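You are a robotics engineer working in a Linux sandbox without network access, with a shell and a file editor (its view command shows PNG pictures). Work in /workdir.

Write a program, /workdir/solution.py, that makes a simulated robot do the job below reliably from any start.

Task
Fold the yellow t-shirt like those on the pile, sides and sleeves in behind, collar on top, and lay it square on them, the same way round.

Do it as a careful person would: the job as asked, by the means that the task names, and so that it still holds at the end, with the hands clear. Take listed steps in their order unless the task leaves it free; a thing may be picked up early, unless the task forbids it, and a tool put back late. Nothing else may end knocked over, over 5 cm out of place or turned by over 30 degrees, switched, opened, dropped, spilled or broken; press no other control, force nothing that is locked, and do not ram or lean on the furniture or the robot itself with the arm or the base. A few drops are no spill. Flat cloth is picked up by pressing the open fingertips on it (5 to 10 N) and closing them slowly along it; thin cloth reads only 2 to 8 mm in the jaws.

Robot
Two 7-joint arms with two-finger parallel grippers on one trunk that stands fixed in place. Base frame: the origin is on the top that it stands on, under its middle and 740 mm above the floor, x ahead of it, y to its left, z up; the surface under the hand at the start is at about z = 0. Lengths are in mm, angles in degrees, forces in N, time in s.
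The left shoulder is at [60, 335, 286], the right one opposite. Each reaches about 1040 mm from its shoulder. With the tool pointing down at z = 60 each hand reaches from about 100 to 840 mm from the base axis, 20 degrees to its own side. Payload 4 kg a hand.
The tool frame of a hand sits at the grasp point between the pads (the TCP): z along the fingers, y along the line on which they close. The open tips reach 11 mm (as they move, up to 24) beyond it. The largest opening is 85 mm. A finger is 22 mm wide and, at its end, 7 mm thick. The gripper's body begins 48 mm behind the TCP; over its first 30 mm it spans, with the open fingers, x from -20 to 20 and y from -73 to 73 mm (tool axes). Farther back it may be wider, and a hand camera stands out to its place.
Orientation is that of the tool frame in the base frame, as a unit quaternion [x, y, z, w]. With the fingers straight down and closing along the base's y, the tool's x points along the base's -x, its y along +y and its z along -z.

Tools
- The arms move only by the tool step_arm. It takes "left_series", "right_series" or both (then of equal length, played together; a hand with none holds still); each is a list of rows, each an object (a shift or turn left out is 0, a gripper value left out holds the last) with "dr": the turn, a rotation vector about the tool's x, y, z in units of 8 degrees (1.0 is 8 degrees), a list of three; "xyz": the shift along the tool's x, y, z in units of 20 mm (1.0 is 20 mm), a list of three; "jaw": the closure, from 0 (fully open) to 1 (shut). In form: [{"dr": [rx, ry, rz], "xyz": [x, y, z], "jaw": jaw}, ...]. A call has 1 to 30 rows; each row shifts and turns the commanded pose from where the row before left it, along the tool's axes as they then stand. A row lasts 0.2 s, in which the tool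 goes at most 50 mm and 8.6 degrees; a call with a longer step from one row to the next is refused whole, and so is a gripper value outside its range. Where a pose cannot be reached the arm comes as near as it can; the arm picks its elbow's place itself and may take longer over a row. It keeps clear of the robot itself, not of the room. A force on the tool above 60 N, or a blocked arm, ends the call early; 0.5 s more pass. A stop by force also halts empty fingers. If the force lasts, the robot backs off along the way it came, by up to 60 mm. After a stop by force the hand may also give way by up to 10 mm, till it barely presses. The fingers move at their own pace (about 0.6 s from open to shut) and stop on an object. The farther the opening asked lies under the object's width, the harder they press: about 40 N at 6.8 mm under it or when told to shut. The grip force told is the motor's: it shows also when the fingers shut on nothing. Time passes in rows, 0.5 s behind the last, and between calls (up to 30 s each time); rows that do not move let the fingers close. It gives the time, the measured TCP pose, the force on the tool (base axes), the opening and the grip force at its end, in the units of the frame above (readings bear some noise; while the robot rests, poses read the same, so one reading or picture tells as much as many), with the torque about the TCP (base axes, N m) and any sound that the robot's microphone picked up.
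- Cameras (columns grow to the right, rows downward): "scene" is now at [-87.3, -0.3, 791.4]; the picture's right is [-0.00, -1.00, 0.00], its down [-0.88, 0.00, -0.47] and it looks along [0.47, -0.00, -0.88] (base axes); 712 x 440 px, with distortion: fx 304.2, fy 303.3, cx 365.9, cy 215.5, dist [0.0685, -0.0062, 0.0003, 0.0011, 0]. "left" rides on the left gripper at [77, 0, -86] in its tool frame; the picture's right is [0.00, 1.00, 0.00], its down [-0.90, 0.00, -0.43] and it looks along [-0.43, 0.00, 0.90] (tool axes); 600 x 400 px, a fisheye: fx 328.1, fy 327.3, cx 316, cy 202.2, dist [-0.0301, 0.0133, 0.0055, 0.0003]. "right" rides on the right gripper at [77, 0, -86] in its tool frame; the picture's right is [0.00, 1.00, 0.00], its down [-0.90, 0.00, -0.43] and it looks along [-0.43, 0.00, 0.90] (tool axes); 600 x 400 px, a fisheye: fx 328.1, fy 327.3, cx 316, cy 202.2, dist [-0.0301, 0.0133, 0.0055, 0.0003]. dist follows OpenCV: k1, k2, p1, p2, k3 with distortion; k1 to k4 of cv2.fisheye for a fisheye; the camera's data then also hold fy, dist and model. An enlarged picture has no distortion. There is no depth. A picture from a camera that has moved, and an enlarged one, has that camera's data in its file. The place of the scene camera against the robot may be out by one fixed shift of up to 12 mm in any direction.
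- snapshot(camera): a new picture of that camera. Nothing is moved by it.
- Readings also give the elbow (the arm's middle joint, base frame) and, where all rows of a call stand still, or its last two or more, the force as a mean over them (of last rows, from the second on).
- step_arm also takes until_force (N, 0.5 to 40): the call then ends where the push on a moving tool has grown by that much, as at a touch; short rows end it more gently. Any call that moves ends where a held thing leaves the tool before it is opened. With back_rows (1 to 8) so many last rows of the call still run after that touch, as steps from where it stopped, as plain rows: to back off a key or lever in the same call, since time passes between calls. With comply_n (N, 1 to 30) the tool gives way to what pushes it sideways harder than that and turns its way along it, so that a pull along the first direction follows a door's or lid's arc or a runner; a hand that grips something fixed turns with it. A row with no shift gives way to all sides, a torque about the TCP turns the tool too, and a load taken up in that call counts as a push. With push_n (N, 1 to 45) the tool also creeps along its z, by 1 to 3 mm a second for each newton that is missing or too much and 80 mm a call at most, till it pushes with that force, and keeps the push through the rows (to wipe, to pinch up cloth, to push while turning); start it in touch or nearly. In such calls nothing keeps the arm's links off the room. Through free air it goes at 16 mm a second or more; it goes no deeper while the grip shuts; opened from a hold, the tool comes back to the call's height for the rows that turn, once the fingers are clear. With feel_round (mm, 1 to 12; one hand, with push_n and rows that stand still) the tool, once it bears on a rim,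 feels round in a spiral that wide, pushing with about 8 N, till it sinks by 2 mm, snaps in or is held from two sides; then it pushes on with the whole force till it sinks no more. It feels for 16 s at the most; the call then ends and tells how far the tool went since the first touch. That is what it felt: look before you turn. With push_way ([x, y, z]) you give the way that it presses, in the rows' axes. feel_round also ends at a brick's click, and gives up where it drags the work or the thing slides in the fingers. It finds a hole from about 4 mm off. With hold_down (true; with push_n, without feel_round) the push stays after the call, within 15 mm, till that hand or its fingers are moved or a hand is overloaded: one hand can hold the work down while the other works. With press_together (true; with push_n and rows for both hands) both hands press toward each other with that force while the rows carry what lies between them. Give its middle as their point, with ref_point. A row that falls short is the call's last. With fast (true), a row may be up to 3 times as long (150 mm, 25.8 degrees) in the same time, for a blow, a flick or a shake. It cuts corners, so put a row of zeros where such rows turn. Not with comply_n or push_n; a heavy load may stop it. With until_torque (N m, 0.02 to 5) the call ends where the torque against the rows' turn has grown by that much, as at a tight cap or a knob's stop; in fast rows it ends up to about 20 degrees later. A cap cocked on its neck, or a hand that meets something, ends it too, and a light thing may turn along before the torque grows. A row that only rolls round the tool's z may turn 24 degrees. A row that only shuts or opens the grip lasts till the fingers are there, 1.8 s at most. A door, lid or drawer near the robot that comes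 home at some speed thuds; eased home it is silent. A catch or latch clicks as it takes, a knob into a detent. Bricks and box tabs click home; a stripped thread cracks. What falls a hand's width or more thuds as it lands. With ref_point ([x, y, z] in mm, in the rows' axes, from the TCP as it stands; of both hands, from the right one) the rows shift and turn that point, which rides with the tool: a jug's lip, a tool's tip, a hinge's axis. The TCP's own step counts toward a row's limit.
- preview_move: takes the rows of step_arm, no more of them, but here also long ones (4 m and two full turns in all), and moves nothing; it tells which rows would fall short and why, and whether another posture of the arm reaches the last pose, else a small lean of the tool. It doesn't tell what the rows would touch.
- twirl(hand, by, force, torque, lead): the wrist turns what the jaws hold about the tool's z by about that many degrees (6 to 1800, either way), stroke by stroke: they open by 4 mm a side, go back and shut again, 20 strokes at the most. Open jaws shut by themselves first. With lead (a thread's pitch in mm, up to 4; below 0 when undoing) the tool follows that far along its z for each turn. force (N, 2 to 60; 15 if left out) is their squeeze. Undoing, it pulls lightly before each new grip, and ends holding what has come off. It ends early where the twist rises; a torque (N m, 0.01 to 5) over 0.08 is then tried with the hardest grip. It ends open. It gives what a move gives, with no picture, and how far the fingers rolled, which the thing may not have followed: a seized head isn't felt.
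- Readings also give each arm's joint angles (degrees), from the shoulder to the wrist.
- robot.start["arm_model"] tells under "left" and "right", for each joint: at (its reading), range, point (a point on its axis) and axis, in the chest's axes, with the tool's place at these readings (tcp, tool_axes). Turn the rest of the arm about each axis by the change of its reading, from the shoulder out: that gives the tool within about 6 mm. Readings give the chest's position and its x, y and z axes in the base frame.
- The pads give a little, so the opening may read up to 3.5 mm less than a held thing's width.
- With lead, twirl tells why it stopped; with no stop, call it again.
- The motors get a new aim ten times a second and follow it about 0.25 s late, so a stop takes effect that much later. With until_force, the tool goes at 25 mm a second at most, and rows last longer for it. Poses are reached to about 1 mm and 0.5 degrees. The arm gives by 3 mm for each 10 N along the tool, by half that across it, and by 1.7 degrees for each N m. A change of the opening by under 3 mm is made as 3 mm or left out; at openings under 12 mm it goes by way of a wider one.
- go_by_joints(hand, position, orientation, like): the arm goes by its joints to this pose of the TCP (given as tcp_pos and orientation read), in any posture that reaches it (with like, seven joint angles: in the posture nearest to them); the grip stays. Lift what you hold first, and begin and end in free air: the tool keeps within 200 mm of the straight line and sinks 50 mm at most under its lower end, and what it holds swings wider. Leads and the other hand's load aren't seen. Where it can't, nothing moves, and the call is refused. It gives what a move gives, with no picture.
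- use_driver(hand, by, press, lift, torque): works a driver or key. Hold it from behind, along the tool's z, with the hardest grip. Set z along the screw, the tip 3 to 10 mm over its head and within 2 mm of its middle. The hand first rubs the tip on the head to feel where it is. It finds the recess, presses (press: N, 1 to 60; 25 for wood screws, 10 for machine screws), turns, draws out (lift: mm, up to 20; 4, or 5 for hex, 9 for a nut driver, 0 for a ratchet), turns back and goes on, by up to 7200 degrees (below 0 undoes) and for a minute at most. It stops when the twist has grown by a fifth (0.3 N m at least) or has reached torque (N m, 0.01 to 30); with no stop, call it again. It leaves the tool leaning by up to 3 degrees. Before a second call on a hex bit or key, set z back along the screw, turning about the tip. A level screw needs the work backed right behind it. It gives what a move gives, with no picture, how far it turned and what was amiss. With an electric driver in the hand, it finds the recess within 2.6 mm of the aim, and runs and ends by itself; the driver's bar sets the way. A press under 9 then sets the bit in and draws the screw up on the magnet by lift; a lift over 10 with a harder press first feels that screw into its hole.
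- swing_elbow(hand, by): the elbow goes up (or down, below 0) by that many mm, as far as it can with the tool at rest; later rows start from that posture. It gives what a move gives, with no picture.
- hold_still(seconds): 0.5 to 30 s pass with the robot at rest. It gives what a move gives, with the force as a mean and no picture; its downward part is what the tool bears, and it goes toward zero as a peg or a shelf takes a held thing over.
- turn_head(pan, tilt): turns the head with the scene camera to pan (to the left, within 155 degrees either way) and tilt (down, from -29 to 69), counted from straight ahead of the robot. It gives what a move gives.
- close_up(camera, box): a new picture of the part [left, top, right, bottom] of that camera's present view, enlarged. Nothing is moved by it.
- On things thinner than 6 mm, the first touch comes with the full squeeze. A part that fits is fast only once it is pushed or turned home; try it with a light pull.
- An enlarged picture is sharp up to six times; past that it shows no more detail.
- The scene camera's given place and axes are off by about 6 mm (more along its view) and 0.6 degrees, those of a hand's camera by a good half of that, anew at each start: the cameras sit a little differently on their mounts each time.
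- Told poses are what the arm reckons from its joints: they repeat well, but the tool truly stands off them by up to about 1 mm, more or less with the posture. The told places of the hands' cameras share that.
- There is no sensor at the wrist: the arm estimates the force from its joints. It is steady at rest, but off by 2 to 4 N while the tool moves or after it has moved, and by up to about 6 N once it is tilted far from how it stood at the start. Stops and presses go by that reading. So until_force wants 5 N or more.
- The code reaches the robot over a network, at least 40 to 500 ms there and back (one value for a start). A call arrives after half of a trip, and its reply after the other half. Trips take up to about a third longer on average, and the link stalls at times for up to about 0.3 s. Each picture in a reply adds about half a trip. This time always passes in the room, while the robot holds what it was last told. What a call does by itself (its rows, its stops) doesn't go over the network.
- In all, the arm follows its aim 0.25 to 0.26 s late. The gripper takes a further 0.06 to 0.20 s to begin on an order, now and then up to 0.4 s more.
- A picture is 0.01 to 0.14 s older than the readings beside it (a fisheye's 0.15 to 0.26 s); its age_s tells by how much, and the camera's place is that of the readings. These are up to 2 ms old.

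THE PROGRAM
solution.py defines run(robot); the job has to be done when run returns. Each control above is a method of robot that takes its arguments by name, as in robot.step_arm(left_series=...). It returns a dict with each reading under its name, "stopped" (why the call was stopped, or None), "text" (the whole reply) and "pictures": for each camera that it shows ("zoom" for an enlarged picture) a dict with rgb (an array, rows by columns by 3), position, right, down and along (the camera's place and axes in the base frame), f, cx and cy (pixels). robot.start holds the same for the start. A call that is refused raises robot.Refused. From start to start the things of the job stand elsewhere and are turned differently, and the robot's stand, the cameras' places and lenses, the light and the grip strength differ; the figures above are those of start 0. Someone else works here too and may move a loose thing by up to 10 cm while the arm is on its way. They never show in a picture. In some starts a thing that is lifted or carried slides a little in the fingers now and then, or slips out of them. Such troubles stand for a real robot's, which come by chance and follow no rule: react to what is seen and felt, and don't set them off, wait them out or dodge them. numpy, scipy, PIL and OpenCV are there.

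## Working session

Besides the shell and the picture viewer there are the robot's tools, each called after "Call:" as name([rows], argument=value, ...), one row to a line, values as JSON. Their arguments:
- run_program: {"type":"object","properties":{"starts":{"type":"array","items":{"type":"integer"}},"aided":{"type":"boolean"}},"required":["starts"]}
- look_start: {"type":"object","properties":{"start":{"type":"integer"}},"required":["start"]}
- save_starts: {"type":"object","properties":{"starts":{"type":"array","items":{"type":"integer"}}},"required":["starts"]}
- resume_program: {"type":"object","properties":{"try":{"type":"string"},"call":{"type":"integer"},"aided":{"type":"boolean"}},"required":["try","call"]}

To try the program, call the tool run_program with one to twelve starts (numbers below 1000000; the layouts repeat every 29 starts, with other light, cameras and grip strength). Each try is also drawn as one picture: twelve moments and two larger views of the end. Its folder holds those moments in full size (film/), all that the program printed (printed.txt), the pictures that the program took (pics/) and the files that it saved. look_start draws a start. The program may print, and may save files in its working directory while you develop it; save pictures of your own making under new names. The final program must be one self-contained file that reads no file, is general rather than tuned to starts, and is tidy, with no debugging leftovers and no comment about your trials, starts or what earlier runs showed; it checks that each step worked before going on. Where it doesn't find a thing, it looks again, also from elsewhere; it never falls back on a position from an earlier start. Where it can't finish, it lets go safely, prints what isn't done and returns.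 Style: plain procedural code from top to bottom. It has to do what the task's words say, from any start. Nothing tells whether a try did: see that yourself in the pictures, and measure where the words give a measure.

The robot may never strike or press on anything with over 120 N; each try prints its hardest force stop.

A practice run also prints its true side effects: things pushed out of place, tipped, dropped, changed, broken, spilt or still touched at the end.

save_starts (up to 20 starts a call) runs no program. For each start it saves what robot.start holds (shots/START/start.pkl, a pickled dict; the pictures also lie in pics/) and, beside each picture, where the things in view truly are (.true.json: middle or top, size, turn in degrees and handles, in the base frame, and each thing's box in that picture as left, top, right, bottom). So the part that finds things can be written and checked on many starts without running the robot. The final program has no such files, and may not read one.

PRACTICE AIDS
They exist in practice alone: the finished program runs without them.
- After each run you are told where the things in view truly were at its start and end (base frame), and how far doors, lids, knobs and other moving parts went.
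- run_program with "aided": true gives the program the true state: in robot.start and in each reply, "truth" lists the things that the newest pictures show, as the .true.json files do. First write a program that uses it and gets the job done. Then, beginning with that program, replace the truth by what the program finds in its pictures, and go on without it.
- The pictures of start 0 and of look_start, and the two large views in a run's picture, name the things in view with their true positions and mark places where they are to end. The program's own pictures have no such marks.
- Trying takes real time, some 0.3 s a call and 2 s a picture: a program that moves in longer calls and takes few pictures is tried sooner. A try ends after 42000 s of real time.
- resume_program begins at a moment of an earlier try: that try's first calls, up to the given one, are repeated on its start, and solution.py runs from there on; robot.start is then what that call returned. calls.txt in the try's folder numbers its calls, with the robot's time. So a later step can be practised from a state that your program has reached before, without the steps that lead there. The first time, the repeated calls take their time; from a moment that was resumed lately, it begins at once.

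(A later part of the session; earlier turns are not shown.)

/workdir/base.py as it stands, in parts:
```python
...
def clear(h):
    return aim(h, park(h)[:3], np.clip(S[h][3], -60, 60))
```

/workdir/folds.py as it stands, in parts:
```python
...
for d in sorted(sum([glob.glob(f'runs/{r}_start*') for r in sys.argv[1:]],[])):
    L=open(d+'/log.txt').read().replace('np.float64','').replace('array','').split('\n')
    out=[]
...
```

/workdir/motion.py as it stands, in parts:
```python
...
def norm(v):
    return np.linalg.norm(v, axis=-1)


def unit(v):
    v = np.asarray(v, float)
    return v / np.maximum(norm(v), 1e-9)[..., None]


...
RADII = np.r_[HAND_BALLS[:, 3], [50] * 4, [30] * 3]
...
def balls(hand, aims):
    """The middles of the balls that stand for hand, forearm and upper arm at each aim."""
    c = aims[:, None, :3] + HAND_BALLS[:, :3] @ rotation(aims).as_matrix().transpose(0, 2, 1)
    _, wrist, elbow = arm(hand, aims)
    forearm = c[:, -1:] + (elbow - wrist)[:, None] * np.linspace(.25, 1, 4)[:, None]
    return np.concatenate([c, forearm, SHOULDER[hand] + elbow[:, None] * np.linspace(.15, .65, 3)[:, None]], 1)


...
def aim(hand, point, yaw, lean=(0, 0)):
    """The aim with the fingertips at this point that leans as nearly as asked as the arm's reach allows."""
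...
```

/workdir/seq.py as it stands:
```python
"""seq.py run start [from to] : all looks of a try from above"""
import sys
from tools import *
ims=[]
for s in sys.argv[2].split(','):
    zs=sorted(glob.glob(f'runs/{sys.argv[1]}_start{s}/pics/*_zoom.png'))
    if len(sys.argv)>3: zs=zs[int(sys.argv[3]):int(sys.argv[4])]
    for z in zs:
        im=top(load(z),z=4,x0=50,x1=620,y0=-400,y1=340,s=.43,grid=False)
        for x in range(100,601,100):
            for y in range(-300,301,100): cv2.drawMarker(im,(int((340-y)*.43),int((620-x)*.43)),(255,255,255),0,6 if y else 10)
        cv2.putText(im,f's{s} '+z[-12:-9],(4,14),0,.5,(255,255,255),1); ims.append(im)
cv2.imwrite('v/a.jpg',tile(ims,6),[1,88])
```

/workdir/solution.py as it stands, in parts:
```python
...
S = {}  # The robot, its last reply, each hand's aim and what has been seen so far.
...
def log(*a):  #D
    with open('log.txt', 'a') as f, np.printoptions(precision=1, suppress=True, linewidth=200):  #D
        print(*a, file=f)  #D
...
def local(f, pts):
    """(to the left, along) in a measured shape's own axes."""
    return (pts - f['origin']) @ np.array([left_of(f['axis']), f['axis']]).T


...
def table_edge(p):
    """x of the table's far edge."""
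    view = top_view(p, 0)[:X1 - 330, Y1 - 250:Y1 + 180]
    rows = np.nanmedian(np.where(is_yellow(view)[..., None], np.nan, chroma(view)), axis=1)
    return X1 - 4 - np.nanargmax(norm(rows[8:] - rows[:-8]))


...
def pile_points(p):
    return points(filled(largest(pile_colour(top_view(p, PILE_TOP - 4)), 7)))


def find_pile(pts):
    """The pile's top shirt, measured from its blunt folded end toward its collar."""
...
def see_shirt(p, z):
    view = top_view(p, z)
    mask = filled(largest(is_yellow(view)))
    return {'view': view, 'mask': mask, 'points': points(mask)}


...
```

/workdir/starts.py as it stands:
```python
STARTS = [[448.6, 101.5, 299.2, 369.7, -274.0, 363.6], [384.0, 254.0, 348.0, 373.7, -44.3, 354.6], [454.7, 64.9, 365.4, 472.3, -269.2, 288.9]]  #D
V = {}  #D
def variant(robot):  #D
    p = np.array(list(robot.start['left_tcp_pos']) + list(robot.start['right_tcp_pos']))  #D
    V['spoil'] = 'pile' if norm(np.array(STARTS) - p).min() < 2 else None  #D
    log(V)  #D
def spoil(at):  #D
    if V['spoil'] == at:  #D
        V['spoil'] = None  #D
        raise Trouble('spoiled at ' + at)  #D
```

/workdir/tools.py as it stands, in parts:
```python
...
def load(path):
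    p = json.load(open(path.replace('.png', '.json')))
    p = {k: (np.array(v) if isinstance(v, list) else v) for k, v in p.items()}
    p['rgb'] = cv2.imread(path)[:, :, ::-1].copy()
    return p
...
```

```bash
cd /workdir; for r in 020 022; do for d in runs/${r}_start*; do echo "$d $(grep -E '^fit|^final|^bend' $d/log.txt | sed -E 's/np.float64//g; s/([0-9]\.[0-9])[0-9]+/\1/g' | tr '\n' '|' | cut -c1-220)"; done; done; grep -B3 -A6 OFF runs/022_start1018/log.txt | cut -c1-420
```

```text
runs/020_start1000 bend 232.9 {'left': (6.9), 'right': (-0.4)}|fit -5.0 False|final -5.2 False [7.6 4.4 4.8 7.9] True|
runs/020_start1001 bend 233.8 {'left': (21.3), 'right': (10.6)}|fit -2.5 False|final -1.9 False [19.5  3.7  1.5 19.1] True|
runs/020_start1002 bend 231.5 {'left': (8.3), 'right': (12.6)}|fit 5.8 False|final 6.9 False [-2.  18.6  5.5 18.8] True|
runs/020_start1003 bend 235.2 {'left': (19.6), 'right': (16.7)}|fit -4.6 False|final -4.6 False [ 8.4  7.8  2.2 18.4] True|
runs/020_start1004 bend 229.6 {'left': (-3.9), 'right': (-5.0)}|fit 2.8 False|final 2.3 False [ 7.6 19.1  7.2 20.5] True|
runs/020_start1005 bend 232.4 {'left': (13.8), 'right': (0.2)}|fit 1.6 False|final 2.5 False [ 9.  17.9  8.7  2.3] True|
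runs/020_start1006 bend 229.5 {'left': (0.6), 'right': (-0.2)}|fit 1.0 False|final 0.7 False [ 5.4 12.7  9.1  9.2] True|
runs/020_start1007 
runs/020_start1008 bend 230.6 {'left': (3.4), 'right': (-5.0)}|fit 2.5 False|final 2.1 False [ 6.  12.  -0.9 15.5] True|
runs/020_start1009 bend 231.5 {'left': (4.2), 'right': (11.6)}|fit 1.3 False|final 1.7 False [ 8.7 16.5 -3.4 20.9] True|
runs/020_start1010 bend 230.8 {'left': (11.5), 'right': (7.6)}|fit 3.1 False|final 1.4 False [ 6.3 12.  13.9 17.8] True|
runs/020_start1011 bend 225.1 {'left': (5.6), 'right': (6.7)}|fit 2.3 False|final 2.6 False [11.2 17.4  3.6 24. ] True|
runs/022_start1012 bend 233.0 {'left': (5.1), 'right': (5.3)}|fit -8.2 False|final -7.9 False [ 9.9 12.4  6.2  7.8] True|
runs/022_start1013 bend 225.4 {'left': (-5.0), 'right': (-5.0)}|fit 10.2 False|final 10.4 False [-7.6 15.6  5.2 22.8] True|
runs/022_start1014 bend 226.7 {'left': (17.1), 'right': (2.8)}|fit -8.3 False|final -8.2 False [23.3 14.1 -4.6 22.9] True|
runs/022_start1015 bend 231.7 {'left': (15.7), 'right': (7.6)}|fit -0.1 False|final -0.1 False [26.2 21.1 -5.5 41.9] True|bend 231.4 {'left': (8.3), 'right': (13.4)}|fit -2.3 False|final -1.9 False [ 6.  11.4  3.7 24.9] True|
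runs/022_start1016 bend 231.5 {'left': (5.3), 'right': (1.8)}|fit -7.0 False|final -6.6 False [13.8  4.5 -2.6 20.6] True|
runs/022_start1017 bend 231.9 {'left': (6.9), 'right': (-2.8)}|fit -1.2 False|final -1.1 False [ 2.7  6.6 11.  13.1] True|
runs/022_start1018 bend 230.8 {'left': (7.1), 'right': (-5.0)}|fit -0.7 False|final -0.3 False [ 4.9  3.9  2.7 18.7] True|
runs/022_start1019 bend 231.0 {'left': (-5.0), 'right': (-5.0)}|fit -6.7 False|final -6.3 False [ 6.7  5.6  3.  13.9] True|
runs/022_start1020 bend 231.0 {'left': (4.5), 'right': (-5.0)}|fit 1.6 False|final 1.3 False [4.7 8.4 7.5 6.5] True|
runs/022_start1021 bend 230.3 {'left': (5.4), 'right': (-2.5)}|fit 5.2 False|final 6.1 False [-0.8 16.4  6.1 18.2] True|
runs/022_start1022 bend 230.9 {'left': (9.7), 'right': (7.4)}|fit -1.8 False|final -1.8 False [ 9.7 10.   0.7 11.8] True|
runs/022_start1036 bend 227.2 {'left': (-5.0), 'right': (-5.0)}|fit 2.0 False|final 1.6 False [ 7.5 15.1 -0.7 18.6] True|
     left [499, 55, 33, -2, -18, 32] F [-0.5, 1.4, -0.4] gap 3.3 elb [427, 146, 380] J [28, 78, -43, 43, 48, 107, -54]
     right [204, 136, 38, -2, 5, -7] F [1.0, 1.7, 1.1] gap 2.2 elb [142, -37, 576] J [75, 46, -2, 92, 11, 48, -88]
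  TIGHT -62
  OFF 129 11 None t: 140.1 | left_tcp_pos: [499.8, 56.8, 34.4] | left_orientation: [0.957, -0.022, -0.2, -0.207] | left_wrist_force: [2.2, 0.7, -0.1] | left_wrist_torque: [-0.14, 0.3, 0.12] | left_finger_gap: 30.0 | left_gripper_force: 0.2 | left_joint angles: [20.2, 82.1, -63.2, 42.2, 58.2, 111.5, -55.8] | left_elbow: [453.2, 194.9, 349.0] | right_tcp_pos: [206.3, 139.1, 38.1] | right_orientation: [0.993, -0.024, 0.
  RAISE right
  TIGHT -18
  RAISE left
[clear] t=153.2 real=2286 stop=
     left [471, 270, 260, 0, 0, 0] F [0.1, 0.7, -1.9] gap 50.0 elb [182, 306, 688] J [14, 17, 8, 95, -2, 68, -6]
     right [470, -400, 260, 0, 0, 0] F [0.3, 2.4, 0.4] gap 50.3 elb [184, -347, 687] J [-5, 17, 6, 95, -2, 68, 12]
```

```bash
cd /workdir; sed -E 's/np.float64//g; s/array//g; s/([0-9]\.[0-9])[0-9]+/\1/g; s/ +/ /g' runs/022_start1018/log.txt | grep -vE 'option|edges|register' | cut -c1-230 | sed -n 1,95p; python seq.py 022 1018
```

```text
{'spoil': None}
 head 0 52
 pile {'origin': ([ 458.6, -281.1]), 'axis': ([-1., -0.]), 'width': (180.1), 'length': (217.1)}
 pile {'origin': ([ 458.5, -281. ]), 'axis': ([-1., -0.]), 'width': (179.8), 'length': (217.1)}
chosen ends {'left': ([222.5, 256.9, 25. , -62. , -9.4, 17.7]), 'right': ([293.3, 27.8, 25. , 99.6, -0. , 0. ])} {'left': (-90.0), 'right': (90.0)}
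[pressed] t=27.0 real=79 stop=
 left [210, 264, 24, -62, -9, 18] F [1.0, 0.7, 2.7] gap 50.3 elb [259, 187, 628] J [37, 36, -2, 142, 24, 22, -1]
 right [282, 20, 21, 100, 0, 0] F [-0.8, -1.9, 5.6] gap 50.3 elb [262, -138, 601] J [45, 42, -18, 112, 24, 30, 20]
[pinched] t=30.4 real=189 stop=
 left [210, 264, 36, -62, -9, 18] F [0.3, 1.3, 0.7] gap 3.0 elb [248, 199, 639] J [36, 33, -3, 142, 23, 25, 0]
 right [282, 20, 35, 100, 0, 0] F [0.4, 1.0, 0.0] gap 3.3 elb [259, -145, 607] J [44, 40, -19, 111, 24, 32, 20]
[lifted] t=33.8 real=327 stop=
 left [468, 223, 480, -90, 4, 0] F [-1.3, 1.8, -1.0] gap 3.0 elb [159, 310, 694] J [14, 14, -1, 58, 2, 104, 75]
 right [467, -67, 480, 90, 6, 4] F [0.4, 1.0, 0.6] gap 3.3 elb [212, -279, 675] J [21, 23, -24, 48, 10, 103, 51]
[laid] t=40.0 real=550 stop=
 left [180, 217, 37, -55, -14, 14] F [-0.7, 1.1, 0.2] gap 2.2 elb [209, 156, 639] J [51, 33, 9, 140, -8, 27, 21]
 right [174, -65, 38, 55, 0, 0] F [-0.1, 2.0, 0.7] gap 3.3 elb [162, -143, 649] J [63, 30, -4, 135, 10, 15, -21]
[clear] t=49.3 real=610 stop=
 left [470, 270, 260, 0, 0, 0] F [1.5, 1.2, -0.2] gap 50.0 elb [181, 304, 688] J [14, 17, 8, 95, -3, 68, -6]
 right [470, -400, 260, 0, 0, 0] F [0.4, 1.7, 1.0] gap 50.0 elb [185, -345, 688] J [-4, 17, 8, 95, -2, 68, 12]
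 pile {'origin': ([ 458.6, -280.6]), 'axis': ([-1., -0.]), 'width': (180.1), 'length': (217.1)}
chosen side_left {'left': ([ 467.3, 265.3, 25. , -110.6, -0. , -0. ]), 'right': ([177.1, 217.8, 25. , -35.1, 0. , -0. ])} {'left': (-90.0), 'right': (90.0)}
[pressed] t=59.2 real=658 stop=
 left [465, 267, 21, -111, 0, 0] F [-2.1, 2.9, 3.6] gap 50.3 elb [331, 337, 607] J [0, 40, -13, 113, 17, 28, 86]
 right [170, 221, 21, -35, 0, 0] F [-0.4, 1.5, 3.7] gap 50.0 elb [139, -7, 544] J [77, 52, -2, 80, 2, 48, -116]
[pinched] t=63.6 real=791 stop=
 left [465, 267, 34, -111, 0, 0] F [-0.3, -1.4, -1.7] gap 4.1 elb [324, 339, 614] J [-1, 39, -14, 113, 17, 30, 86]
 right [170, 221, 34, -35, 0, 0] F [0.6, 1.3, 0.7] gap 3.7 elb [138, -11, 549] J [77, 51, -2, 80, 2, 49, -115]
[lifted] t=68.5 real=948 stop=
 left [468, 329, 480, -90, 4, 0] F [-1.7, 0.2, -1.8] gap 4.1 elb [147, 352, 697] J [-11, 13, -15, 61, 4, 103, 87]
 right [466, 8, 480, 90, 10, 4] F [-1.0, 1.9, -1.1] gap 3.7 elb [226, -236, 661] J [31, 27, -25, 42, 17, 103, 43]
[laid] t=74.0 real=1122 stop=
 left [234, 237, 37, -55, -12, 4] F [-0.1, 1.3, 0.4] gap 4.1 elb [259, 254, 649] J [22, 30, -4, 140, 2, 22, 28]
 right [174, -80, 38, 55, 0, 0] F [0.3, 2.9, 0.8] gap 3.7 elb [164, -153, 653] J [61, 29, -6, 138, 14, 13, -25]
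[clear] t=82.9 real=1188 stop=
 left [471, 270, 260, 0, 0, 0] F [-1.4, 1.6, -1.4] gap 50.0 elb [183, 308, 688] J [12, 17, 6, 95, -2, 68, -6]
 right [470, -400, 260, 0, 0, 0] F [0.0, 1.0, -0.7] gap 50.3 elb [184, -345, 688] J [-4, 17, 7, 95, -2, 68, 12]
 pile {'origin': ([ 456.5, -278.3]), 'axis': ([-1., -0.]), 'width': (179.7), 'length': (217.0)}
chosen hem {'left': ([504.3, 264.4, 25. , -84. , 0. , -0. ]), 'right': ([229. , 235.5, 25. , -84. , 0. , -0. ])} {'left': (1.4e-14), 'right': (1.4e-14)}
[pressed] t=93.3 real=1246 stop=
 left [496, 265, 23, -84, 0, 0] F [-0.7, 1.9, 5.9] gap 40.3 elb [339, 323, 600] J [2, 42, -9, 107, 12, 32, 65]
 right [234, 236, 23, -84, 0, 0] F [0.6, 0.8, 5.9] gap 40.3 elb [73, 26, 509] J [89, 58, 32, 75, -32, 56, -135]
[pinched] t=96.2 real=1337 stop=
 left [478, 264, 35, -84, 0, 0] F [-0.1, 0.3, -1.0] gap 4.1 elb [324, 323, 613] J [3, 39, -9, 111, 12, 31, 64]
 right [252, 237, 35, -84, 0, 0] F [-0.4, 1.3, 1.5] gap 4.4 elb [85, 26, 509] J [87, 58, 32, 72, -32, 59, -134]
[lifted] t=100.0 real=1450 stop=
 left [468, 200, 480, 0, 4, 0] F [-0.2, 0.8, -1.8] gap 3.7 elb [162, 302, 693] J [18, 15, -1, 58, 2, 104, -19]
 right [467, -39, 480, 0, 6, 4] F [-0.3, 1.6, -0.8] gap 4.1 elb [182, -206, 669] J [48, 24, 24, 45, -11, 105, -29]
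[laid] t=106.0 real=1604 stop=
 left [177, 195, 37, 0, -12, 12] F [-1.3, 1.2, -0.2] gap 3.7 elb [215, 170, 643] J [47, 32, 0, 140, -1, 25, -46]
 right [172, -37, 38, 0, 0, 0] F [0.2, 2.1, 1.1] gap 4.1 elb [101, -112, 643] J [81, 32, 16, 132, -26, 20, -42]
[clear] t=117.3 real=1665 stop=
 left [471, 271, 260, 0, 0, 0] F [-2.0, 1.1, 0.7] gap 50.3 elb [182, 302, 688] J [16, 17, 10, 95, -3, 68, -5]
 right [471, -400, 260, 0, 0, 0] F [-0.2, 1.7, -0.7] gap 50.3 elb [186, -344, 687] J [-4, 17, 8, 95, -2, 68, 12]
 pile {'origin': ([ 456.6, -278.6]), 'axis': ([-1., -0.]), 'width': (179.9), 'length': (217.0)}
 flat? {'origin': ([160.9, 87.3]), 'axis': ([ 1., -0.]), 'width': (300.1), 'length': (422.5)} 0.9 sleeves 207.0 -182.0 261.7
 seams -2 [ 0 13] [3.2 3.9]
measure {'origin': ([159.9, 87.2]), 'axis': ([ 1., -0.]), 'width': (299.2), 'length': (421.6)} wanted 300 bulge 0 [[-138.0, 142.0], [-148.0, 147.0], [-150.0, 150.0], [-151.0, 152.0], [-158.0, 191.0], [-179.0, 198.0]]
edge {'left': ([195.5, 360.1]), 'right': ([135.6, 47.8])} {'left': ([527.6, 268. , 25. , -2.3, 0. , -0. ]), 'right': ([213.1, 220.8, 25. , -2.3, 0. , -0. ])} 1
[pressed] t=128.1 real=1722 stop=
 left [500, 260, 24, -2, 0, 0] F [-2.1, 1.6, 7.0] gap 30.3 elb [331, 274, 603] J [13, 41, 6, 107, -7, 32, 1]
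 right [210, 220, 24, -2, 0, 0] F [0.2, 1.4, 4.9] gap 30.3 elb [174, -15, 541] J [71, 53, -7, 78, 8, 49, -83]
[pinched] t=131.0 real=1826 stop=
 left [499, 247, 36, -2, 0, 0] F [-1.1, 1.2, 0.2] gap 3.3 elb [324, 266, 607] J [15, 40, 6, 106, -7, 34, -1]
 right [210, 207, 36, -2, 0, 0] F [0.1, 1.8, -0.4] gap 2.2 elb [174, -26, 553] J [70, 51, -7, 81, 7, 48, -82]
 TIGHT -23
[over] t=137.7 real=2019 stop=
 left [499, 55, 33, -2, -18, 32] F [-0.5, 1.4, -0.4] gap 3.3 elb [427, 146, 380] J [28, 78, -43, 43, 48, 107, -54]
 right [204, 136, 38, -2, 5, -7] F [1.0, 1.7, 1.1] gap 2.2 elb [142, -37, 576] J [75, 46, -2, 92, 11, 48, -88]
 TIGHT -62
 OFF 129 11 None t: 140.1 | left_tcp_pos: [499.8, 56.8, 34.4] | left_orientation: [0.9, -0.0, -0.2, -0.2] | left_wrist_force: [2.2, 0.7, -0.1] | left_wrist_torque: [-0.1, 0.3, 0.1] | left_finger_gap: 30.0 | left_gripper_force: 0.2
 RAISE right
 TIGHT -18
 RAISE left
[clear] t=153.2 real=2286 stop=
 left [471, 270, 260, 0, 0, 0] F [0.1, 0.7, -1.9] gap 50.0 elb [182, 306, 688] J [14, 17, 8, 95, -2, 68, -6]
 right [470, -400, 260, 0, 0, 0] F [0.3, 2.4, 0.4] gap 50.3 elb [184, -347, 687] J [-5, 17, 6, 95, -2, 68, 12]
measure {'origin': ([153.9, 56.9]), 'axis': ([ 1., -0.]), 'width': (239.2), 'length': (424.4)} wanted 235 bulge 1 [[-112.0, 113.0], [-119.0, 117.0], [-119.0, 120.0], [-120.0, 120.0], [-124.0, 120.0], [-145.0, 119.0]]
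edge {'left': ([-108.3, 58.9]), 'right': ([-136.5, 346.5])} {'left': ([207.6, -54. , 25. , -2.7, -0. , 0. ]), 'right': ([493.5, -96. , 25. , -2.7, -0. , 0. ])} 1
[pressed] t=161.1 real=2333 stop=
 left [193, -55, 24, -3, 0, 0] F [0.2, 2.8, 3.8] gap 30.3 elb [161, 87, 614] J [69, 39, -3, 114, 4, 28, -72]
 right [482, -95, 24, -3, 0, 0] F [-0.5, 0.5, 6.4] gap 30.7 elb [318, -192, 588] J [29, 44, 1, 99, -1, 36, -30]
[pinched] t=164.0 real=2437 stop=
 left [193, -42, 35, -3, 0, 0] F [-0.8, 0.8, 0.3] gap 4.1 elb [158, 100, 624] J [68, 36, -3, 116, 4, 27, -72]
 right [483, -82, 36, -3, 0, 0] F [-0.9, 2.0, -1.1] gap 3.3 elb [312, -186, 591] J [31, 44, 1, 97, -1, 39, -32]
[over] t=166.9 real=2531 stop=
 left [198, 49, 38, -3, 0, 0] F [-1.3, -0.2, -0.2] gap 4.1 elb [167, 142, 647] J [62, 31, -3, 131, 5, 18, -66]
 right [489, 39, 35, -3, -2, -31] F [2.0, 0.1, 0.6] gap 3.3 elb [296, -11, 426] J [54, 70, 12, 44, 8, 91, -52]
[clear] t=177.8 real=2624 stop=
 left [470, 270, 260, 0, 0, 0] F [-0.3, 1.3, -1.6] gap 30.0 elb [181, 305, 688] J [14, 17, 8, 95, -2, 68, -6]
 right [470, -400, 260, 0, 0, 0] F [-0.2, 2.3, 1.2] gap 30.0 elb [184, -343, 688] J [-4, 17, 8, 95, -2, 68, 12]
measure {'origin': ([149.8, 97.2]), 'axis': ([ 1. , -0.1]), 'width': (172.6), 'length': (427.8)} wanted 173 bulge 6 [[-85.0, 71.0], [-85.0, 77.0], [-79.0, 84.0], [-88.0, 86.0], [-88.0, 90.0], [-92.0, 91.0]]
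edge {'right': ((-65.1), (23.4)), 'left': ((51.6), (14.5))} {'left': ([168.6, 147.5, 25. , 85.2, 0.8, 10. ]), 'right': ([167.7, 30.4, 25. , -94.8, 1.3, 14.9])} 98
[pressed] t=186.9 real=2679 stop=
 left [172, 144, 26, 85, 5, 10] F [1.1, 0.5, 0.4] gap 40.0 elb [65, 96, 635] J [90, 33, 27, 144, -26, 14, -125]
```

View /workdir/v/a.jpg

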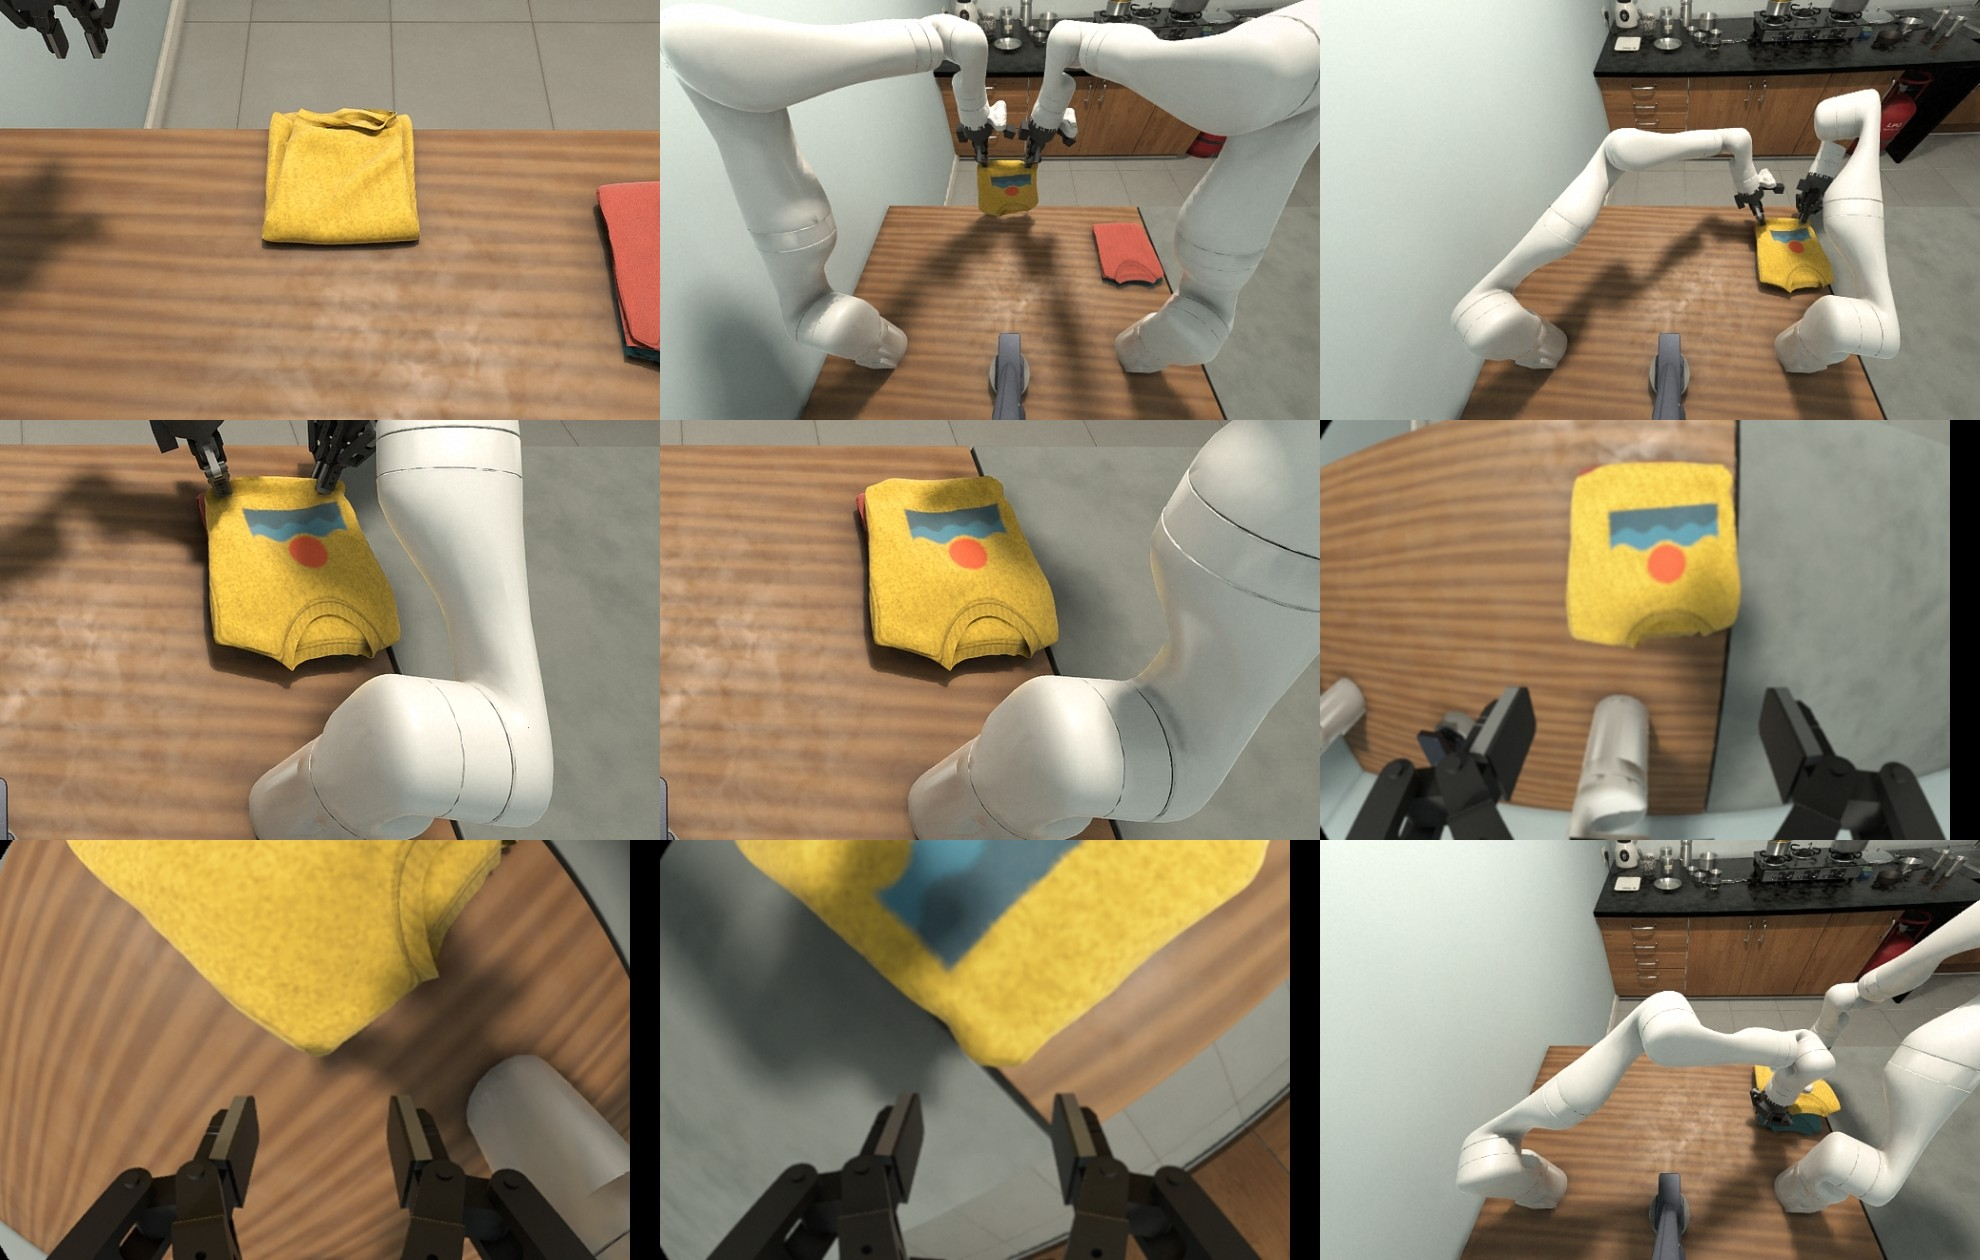

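```bash
cd /workdir; for r in 020 022; do for d in runs/${r}_start*; do echo "$d pile_y $(grep -m1 ' pile ' $d/log.txt | grep -oE '\-[0-9]{3}\.' | head -1) $(grep -A1 -E 'TIGHT|STRAIN|POST' $d/log.txt | grep -v '^--' | cut -c1-16 | tr -s ' ' | tr '\n' '|' | cut -c1-200)"; done; done
cat > t22.py <<'E'
import sys,re
from tools import *
import solution as m
np.set_printoptions(precision=0,suppress=True,linewidth=200)
for d in sorted(glob.glob('runs/02[02]_start*')):
    if not glob.glob(d+'/film/*') or '1007' in d: continue
    L=open(d+'/log.txt').read()
    zs=sorted(glob.glob(d+'/pics/*_zoom.png')); sc=sorted(glob.glob(d+'/pics/*_scene.png')); rs=sorted(glob.glob(d+'/pics/*_right.png'))
    cases=[(zs[-2],zs[-1],rs[-1])]
    if '1015' in d: cases.append((d+'/pics/123_zoom.png',d+'/pics/128_zoom.png',d+'/pics/130_right.png'))
    for a,b,r in cases:
        m.S.clear(); m.S['pile sizes']=[]; p0=load(sc[1]); m.S['edge']=m.table_edge(p0); pile=m.find_pile(m.pile_points(p0)); m.S['pile']=pile
        o=pile['origin']-[110,0]; c=np.array([345,-381])+50*np.round((o-[345,-381])/50)
        out=[]
        for z in (a,b):
            sh=m.see_shirt(load(z),58); u,v=m.local(pile,sh['points']).T
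            out.append(np.array([-u.min()-pile['width']/2,u.max()-pile['width']/2,-v.min(),v.max()-pile['length'], np.percentile(v,99)-pile['length']]))
        pts=m.see_shirt(load(r),58)['points']-c
        true=np.array([pts[:,1].max()-94.5,-pts[:,1].min()-94.5,pts[:,0].max()-114.5,-pts[:,0].min()-114.5])
        print(d[5:],c,'hand',out[0],'after',out[1],'true box',true)
E
python t22.py
```

```text
runs/020_start1000 pile_y -366. 
runs/020_start1001 pile_y -369.  STRAIN right 1| elbow right [-| STRAIN right 2|[pressed] t=113.| STRAIN right 1|[pinched] t=115.|
runs/020_start1002 pile_y -368. 
runs/020_start1003 pile_y -369.  TIGHT 4|[lifted] t=85.3 |
runs/020_start1004 pile_y -423.  TIGHT -5|[over] t=156.4 r| TIGHT 3|[clear] t=168.6 | STRAIN left 18| register left |
runs/020_start1005 pile_y -326.  TIGHT -23|[clear] t=262.0 | TIGHT -17|[lifted] t=331.2|
runs/020_start1006 pile_y -377. 
runs/020_start1007 pile_y -289. 
runs/020_start1008 pile_y -271.  STRAIN left 18|[pressed] t=247.| STRAIN left 16|[pinched] t=249.|
runs/020_start1009 pile_y -308.  TIGHT -14|[over] t=149.9 r| TIGHT -31|[clear] t=164.1 |
runs/020_start1010 pile_y -379. 
runs/020_start1011 pile_y -344.  STRAIN left 26|[pressed] t=26.5| STRAIN left 25|[pinched] t=28.9| STRAIN left 20| register left | STRAIN left 22|[pressed] t=212.| STRAIN left 17|[pinched] t=214.|
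runs/022_start1012 pile_y -425. 
runs/022_start1013 pile_y -338.  STRAIN left 32| STRAIN right 2| register left | STRAIN left 24|[pressed] t=263.| STRAIN left 18|[pinched] t=266.| TIGHT 10|[pressed] t=298.| TIGHT 9|[pinched] t=300.|
runs/022_start1014 pile_y -329.  STRAIN right 1|[pressed] t=59.1| STRAIN right 1|[pinched] t=61.9| STRAIN right 2| register left | STRAIN right 2|[pressed] t=173.| STRAIN right 2|[pinched] t=176.|
runs/022_start1015 pile_y -383.  TIGHT 8|[laid] t=268.3 r|
runs/022_start1016 pile_y -327. 
runs/022_start1017 pile_y -433.  STRAIN left 17|[pressed] t=26.0| STRAIN left 17|[pinched] t=28.3| STRAIN left 17| STRAIN right 1| register left | STRAIN left 20| STRAIN right 1|[pressed] t=303.|
runs/022_start1018 pile_y -281.  TIGHT -23|[over] t=137.7 r| TIGHT -62| OFF 129 11 Non| TIGHT -18| RAISE left|
runs/022_start1019 pile_y -416.  STRAIN left 23| STRAIN right 1| register left | STRAIN left 20|[pressed] t=188.|
runs/022_start1020 pile_y -385. 
runs/022_start1021 pile_y -374. 
runs/022_start1022 pile_y -284. 
runs/022_start1036 pile_y -277.  STRAIN left 24| register left | STRAIN left 19|[pressed] t=165.|
020_start1000 [ 345. -381.] hand [ 8. 12. 21.  6. -4.] after [ 8.  6. 18.  7. -4.] true box [  8. -12.  10. -14.]
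020_start1001 [ 345. -381.] hand [20.  6. 16. 18.  8.] after [20.  4. 13. 18.  7.] true box [ 6. -6. -4. -2.]
020_start1002 [ 345. -381.] hand [ 3. 20. 19. 17.  6.] after [-2. 19. 17. 18.  6.] true box [-2.  8.  2.  0.]
020_start1003 [ 345. -381.] hand [10. 10.  6. 18.  8.] after [ 9. 10. 15. 19.  7.] true box [10. -2. -2. -4.]
020_start1004 [ 295. -431.] hand [ 7. 12. 15. 21.  7.] after [ 9. 20. 18. 22.  7.] true box [-4.  0.  2.  2.]
020_start1005 [ 295. -331.] hand [ 12.  17.  19.   2. -12.] after [ 10.  17.  19.   2. -12.] true box [ 16.   6.  10. -16.]
020_start1006 [ 345. -381.] hand [ 7. 20. 18.  7. -3.] after [ 4. 14. 22.  8. -3.] true box [  6.  -2.   6. -10.]
020_start1008 [ 345. -281.] hand [ 6. 14. 15. 15.  4.] after [ 6. 11. 11. 15.  4.] true box [-4.  0. -2. -8.]
020_start1009 [ 345. -331.] hand [ 9. 15. 11. 20. 12.] after [ 9. 16.  9. 21. 11.] true box [-2. 12.  2. -2.]
020_start1010 [ 345. -381.] hand [ 6. 12. 20. 18.  6.] after [ 6. 12. 26. 17.  5.] true box [  6.  12.  20. -14.]
020_start1011 [ 295. -331.] hand [10. 16. 21. 24. 10.] after [10. 17. 16. 25. 10.] true box [-0. 12.  8.  0.]
022_start1012 [ 295. -431.] hand [10. 15. 16.  5. -4.] after [10. 15. 19.  6. -4.] true box [  0.   0.  10. -12.]
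022_start1013 [ 295. -331.] hand [-5. 22. 19. 22.  9.] after [-7. 15. 17. 23. 10.] true box [-2.  4.  2.  6.]
022_start1014 [ 295. -331.] hand [22. 16. 13. 24. 13.] after [22. 13.  6. 23. 13.] true box [10.  2.  0. -6.]
022_start1015 [ 345. -381.] hand [29. 19. 13. 28. 15.] after [30. 15. 22. 28. 15.] true box [18. -0.  8.  6.]
022_start1015 [ 345. -381.] hand [29. 20.  9. 41. 26.] after [29. 21.  6. 41. 25.] true box [14. 14. -8. 10.]
022_start1016 [ 345. -331.] hand [14.  2. -6. 20.  9.] after [14.  3.  9. 21.  8.] true box [10. -4. -0.  2.]
022_start1017 [ 295. -431.] hand [ 3.  3.  1.  9. -3.] after [ 3. 10. 25. 11. -4.] true box [-6. -4.  8. -4.]
022_start1018 [ 345. -281.] hand [ 4.  4. 14. 19.  9.] after [ 6.  4. 14. 20.  9.] true box [ 4. -6. -4.  2.]
022_start1019 [ 295. -431.] hand [ 6. 11. 14. 10. -2.] after [ 6. 10. 17. 11. -2.] true box [  4.  -4.  14. -14.]
022_start1020 [ 345. -381.] hand [ 6. 19. 25.  5. -6.] after [ 6. 10. 21.  5. -6.] true box [  2.  -6.  10. -12.]
022_start1021 [ 345. -381.] hand [ 1. 24. 19. 18.  6.] after [ 0. 19. 19. 18.  5.] true box [-2. 10. 10.  0.]
022_start1022 [ 345. -281.] hand [10. 12. 19. 11.  3.] after [ 9.  8. 12. 11.  2.] true box [ -4.   2.   6. -12.]
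022_start1036 [ 295. -281.] hand [ 8. 19.  9. 18.  8.] after [ 8. 16. 11. 18.  8.] true box [-8.  4. -2. -6.]
```

```bash
cd /workdir; mkdir -p old022; cp motion.py sight.py steps.py starts.py solution.py old022/; grep -B4 -A3 -E 'TIGHT -' runs/020_start1004/log.txt runs/020_start1009/log.txt runs/020_start1005/log.txt -h | cut -c1-150
cat > t23.py <<'E'
import numpy as np, solution as m
np.set_printoptions(precision=0,suppress=True,linewidth=200)
H=m.HANDS
def who(aims):
    a,b=(m.balls(h,aims[h][None])[0] for h in H)
    d=m.norm(a[:,None]-b)-m.RADII[:,None]-m.RADII
    return np.unravel_index(d.argmin(),d.shape), round(d.min())
wishp={'left':np.array([491,68,14.]),'right':np.array([206,133,14.])}
for z in (14,139):
  for lean in (35,25,15,0):
    out=[]
    for apart in (0,6,12,18,24,30):
        wish={'left':(wishp['left']+[0,-30*(z>20),z-14],-2,np.array([0,lean*(1-.4*(z>20))])),'right':(wishp['right']+[0,-30*(z>20),z-14],-2,np.zeros(2))}
        middle=np.mean([w[0][:2] for w in wish.values()],0)
        aims={h:m.aim(h,p,yaw,l+apart*m.unit(middle-p[:2])) for h,(p,yaw,l) in wish.items()}
        (i,j),r=who(aims); out.append(f'{apart}:{r}({i},{j}) {aims["left"][4:]}{aims["right"][4:]}')
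    print(z,lean,*out)
E
python t23.py
```

```text
     right [162, 147, 25, 2, -5, 0] F [-0.7, 1.1, 1.3] gap 30.3 elb [178, -52, 578] J [68, 46, -10, 96, 4, 40, -76]
[pinched] t=152.8 real=2923 stop=
     left [444, 243, 37, 2, 0, 0] F [1.1, -0.9, -1.8] gap 2.4 elb [300, 264, 625] J [17, 36, 6, 117, -8, 27, -7]
     right [163, 134, 36, 2, -5, 0] F [-0.8, 1.2, 0.8] gap 3.3 elb [177, -64, 590] J [67, 44, -10, 98, 4, 40, -76]
  TIGHT -5
[over] t=156.4 real=3042 stop=
     left [458, -24, 35, 2, -14, 26] F [2.1, 0.4, -1.2] gap 2.4 elb [336, 50, 436] J [46, 69, 0, 46, 8, 94, -50]
     right [164, 64, 38, 2, -3, -7] F [-0.7, 0.4, 0.6] gap 3.3 elb [167, -75, 603] J [68, 41, -9, 104, 7, 43, -79]
--
     right [208, 161, 24, -2, 0, 0] F [-0.7, 0.1, 3.8] gap 30.0 elb [177, -45, 572] J [69, 47, -7, 92, 8, 41, -82]
[pinched] t=145.4 real=2326 stop=
     left [487, 230, 37, -2, 0, 0] F [-1.9, 0.1, 0.0] gap 2.7 elb [318, 260, 611] J [16, 39, 5, 108, -6, 32, -6]
     right [208, 148, 35, -2, 0, 0] F [1.8, 1.9, 0.3] gap 4.0 elb [175, -56, 583] J [68, 45, -7, 94, 8, 41, -82]
  TIGHT -14
[over] t=149.9 real=2482 stop=
     left [481, -30, 35, -2, -9, 26] F [-1.8, -0.3, 1.6] gap 2.7 elb [372, 81, 421] J [39, 72, -24, 43, 31, 96, -55]
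     right [203, 75, 38, -2, 4, -9] F [0.5, 1.5, 1.3] gap 4.0 elb [143, -59, 596] J [74, 42, -2, 101, 12, 45, -87]
  TIGHT -31
[clear] t=164.1 real=2663 stop=
     left [470, 271, 260, 0, 0, 0] F [-1.1, 0.5, -0.2] gap 29.6 elb [180, 306, 688] J [14, 17, 8, 96, -3, 68, -5]
     right [470, -400, 260, 0, 0, 0] F [0.3, 1.6, -0.3] gap 30.0 elb [185, -347, 687] J [-5, 17, 6, 95, -2, 68, 12]
--
TROUBLE stopped in row 1 (left hand): the arm was blocked (upper arm on something outside); the commanded pose is now the measured one
[end] t=249.8 real=3942 stop=stopped in row 1 (left hand): the arm was blocked (upper arm
     left [470, 267, 269, 0, 2, 1] F [0.4, 0.5, 1.9] gap 49.6 elb [244, 481, 633] J [-37, 35, -77, 94, 37, 79, -44]
     right [160, 229, 105, 43, -15, -14] F [-1.7, 0.9, 1.1] gap 39.6 elb [204, 5, 496] J [68, 60, -18, 51, 4, 87, -37]
  TIGHT -23
[clear] t=262.0 real=3978 stop=
     left [469, 270, 260, 0, 0, 0] F [-0.3, -0.7, -0.7] gap 49.6 elb [181, 306, 688] J [14, 17, 8, 95, -2, 68, -6]
     right [470, -400, 260, 0, 0, 0] F [0.1, 1.3, 0.6] gap 49.6 elb [184, -346, 688] J [-5, 17, 7, 95, -2, 68, 12]
--
     right [190, 251, 25, 44, -11, -10] F [-0.8, 1.0, 6.2] gap 40.8 elb [210, 24, 457] J [68, 66, -16, 50, 7, 78, -35]
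[pinched] t=324.6 real=4694 stop=
     left [398, 89, 36, -128, 0, 0] F [1.2, 1.2, 0.2] gap 3.6 elb [243, 142, 615] J [47, 38, 17, 113, -20, 31, 112]
     right [205, 240, 38, 44, -11, -10] F [-0.3, 1.1, -1.2] gap 4.4 elb [221, 14, 468] J [66, 65, -16, 52, 7, 77, -33]
  TIGHT -17
[lifted] t=331.2 real=4879 stop=
     left [468, 163, 480, 0, 4, -2] F [0.5, -0.6, 0.3] gap 3.6 elb [171, 292, 690] J [22, 16, 0, 55, 0, 104, -22]
     right [468, -95, 480, 172, 4, 4] F [-1.2, 0.8, -2.4] gap 4.0 elb [240, -319, 666] J [6, 26, -48, 48, 20, 107, 130]
14 35 0:-16(15,8) [ 0. 35.][0. 0.] 6:-3(15,8) [-6. 36.][ 6. -1.] 12:-8(14,8) [-12.  38.][ 6. -3.] 18:-11(14,8) [-16.  35.][ 6. -4.] 24:-15(14,8) [-17.  32.][ 5. -5.] 30:-27(14,8) [-15.  36.][ 5. -7.]
14 25 0:17(15,8) [ 0. 25.][0. 0.] 6:15(14,8) [-6. 26.][ 6. -1.] 12:5(14,8) [-12.  28.][ 6. -3.] 18:-4(14,8) [-18.  29.][ 6. -4.] 24:-13(14,8) [-19.  30.][ 5. -5.] 30:-17(14,8) [-21.  28.][ 5. -7.]
14 15 0:46(15,8) [ 0. 15.][0. 0.] 6:32(14,8) [-6. 16.][ 6. -1.] 12:20(14,8) [-12.  18.][ 6. -3.] 18:9(14,8) [-18.  19.][ 6. -4.] 24:0(14,8) [-23.  20.][ 5. -5.] 30:-8(14,8) [-25.  22.][ 5. -7.]
14 0 0:73(14,8) [0. 0.][0. 0.] 6:56(14,8) [-6.  1.][ 6. -1.] 12:44(14,8) [-12.   3.][ 6. -3.] 18:32(14,8) [-18.   4.][ 6. -4.] 24:21(14,8) [-23.   5.][ 5. -5.] 30:11(14,8) [-29.   7.][ 5. -7.]
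139 35 0:8(15,8) [ 0. 21.][0. 0.] 6:9(15,8) [-6. 22.][ 6. -1.] 12:13(15,8) [-12.  24.][ 6. -3.] 18:14(15,7) [-16.  23.][ 6. -4.] 24:16(15,7) [-17.  20.][ 5. -5.] 30:17(15,8) [-19.  18.][ 5. -7.]
139 25 0:23(15,8) [ 0. 15.][0. 0.] 6:19(15,8) [-6. 16.][ 6. -1.] 12:17(15,8) [-12.  18.][ 6. -3.] 18:23(15,7) [-18.  19.][ 6. -4.] 24:23(15,8) [-19.  16.][ 5. -5.] 30:17(15,8) [-19.  18.][ 5. -7.]
139 15 0:39(15,8) [0. 9.][0. 0.] 6:31(15,8) [-6. 10.][ 6. -1.] 12:25(15,8) [-12.  12.][ 6. -3.] 18:26(15,8) [-18.  13.][ 6. -4.] 24:29(15,8) [-21.  14.][ 5. -5.] 30:29(15,8) [-23.  12.][ 5. -7.]
139 0 0:61(15,8) [0. 0.][0. 0.] 6:50(15,8) [-6.  1.][ 6. -1.] 12:41(15,8) [-12.   3.][ 6. -3.] 18:37(15,8) [-18.   4.][ 6. -4.] 24:39(15,8) [-23.   5.][ 5. -5.] 30:43(15,8) [-27.   5.][ 5. -7.]
```

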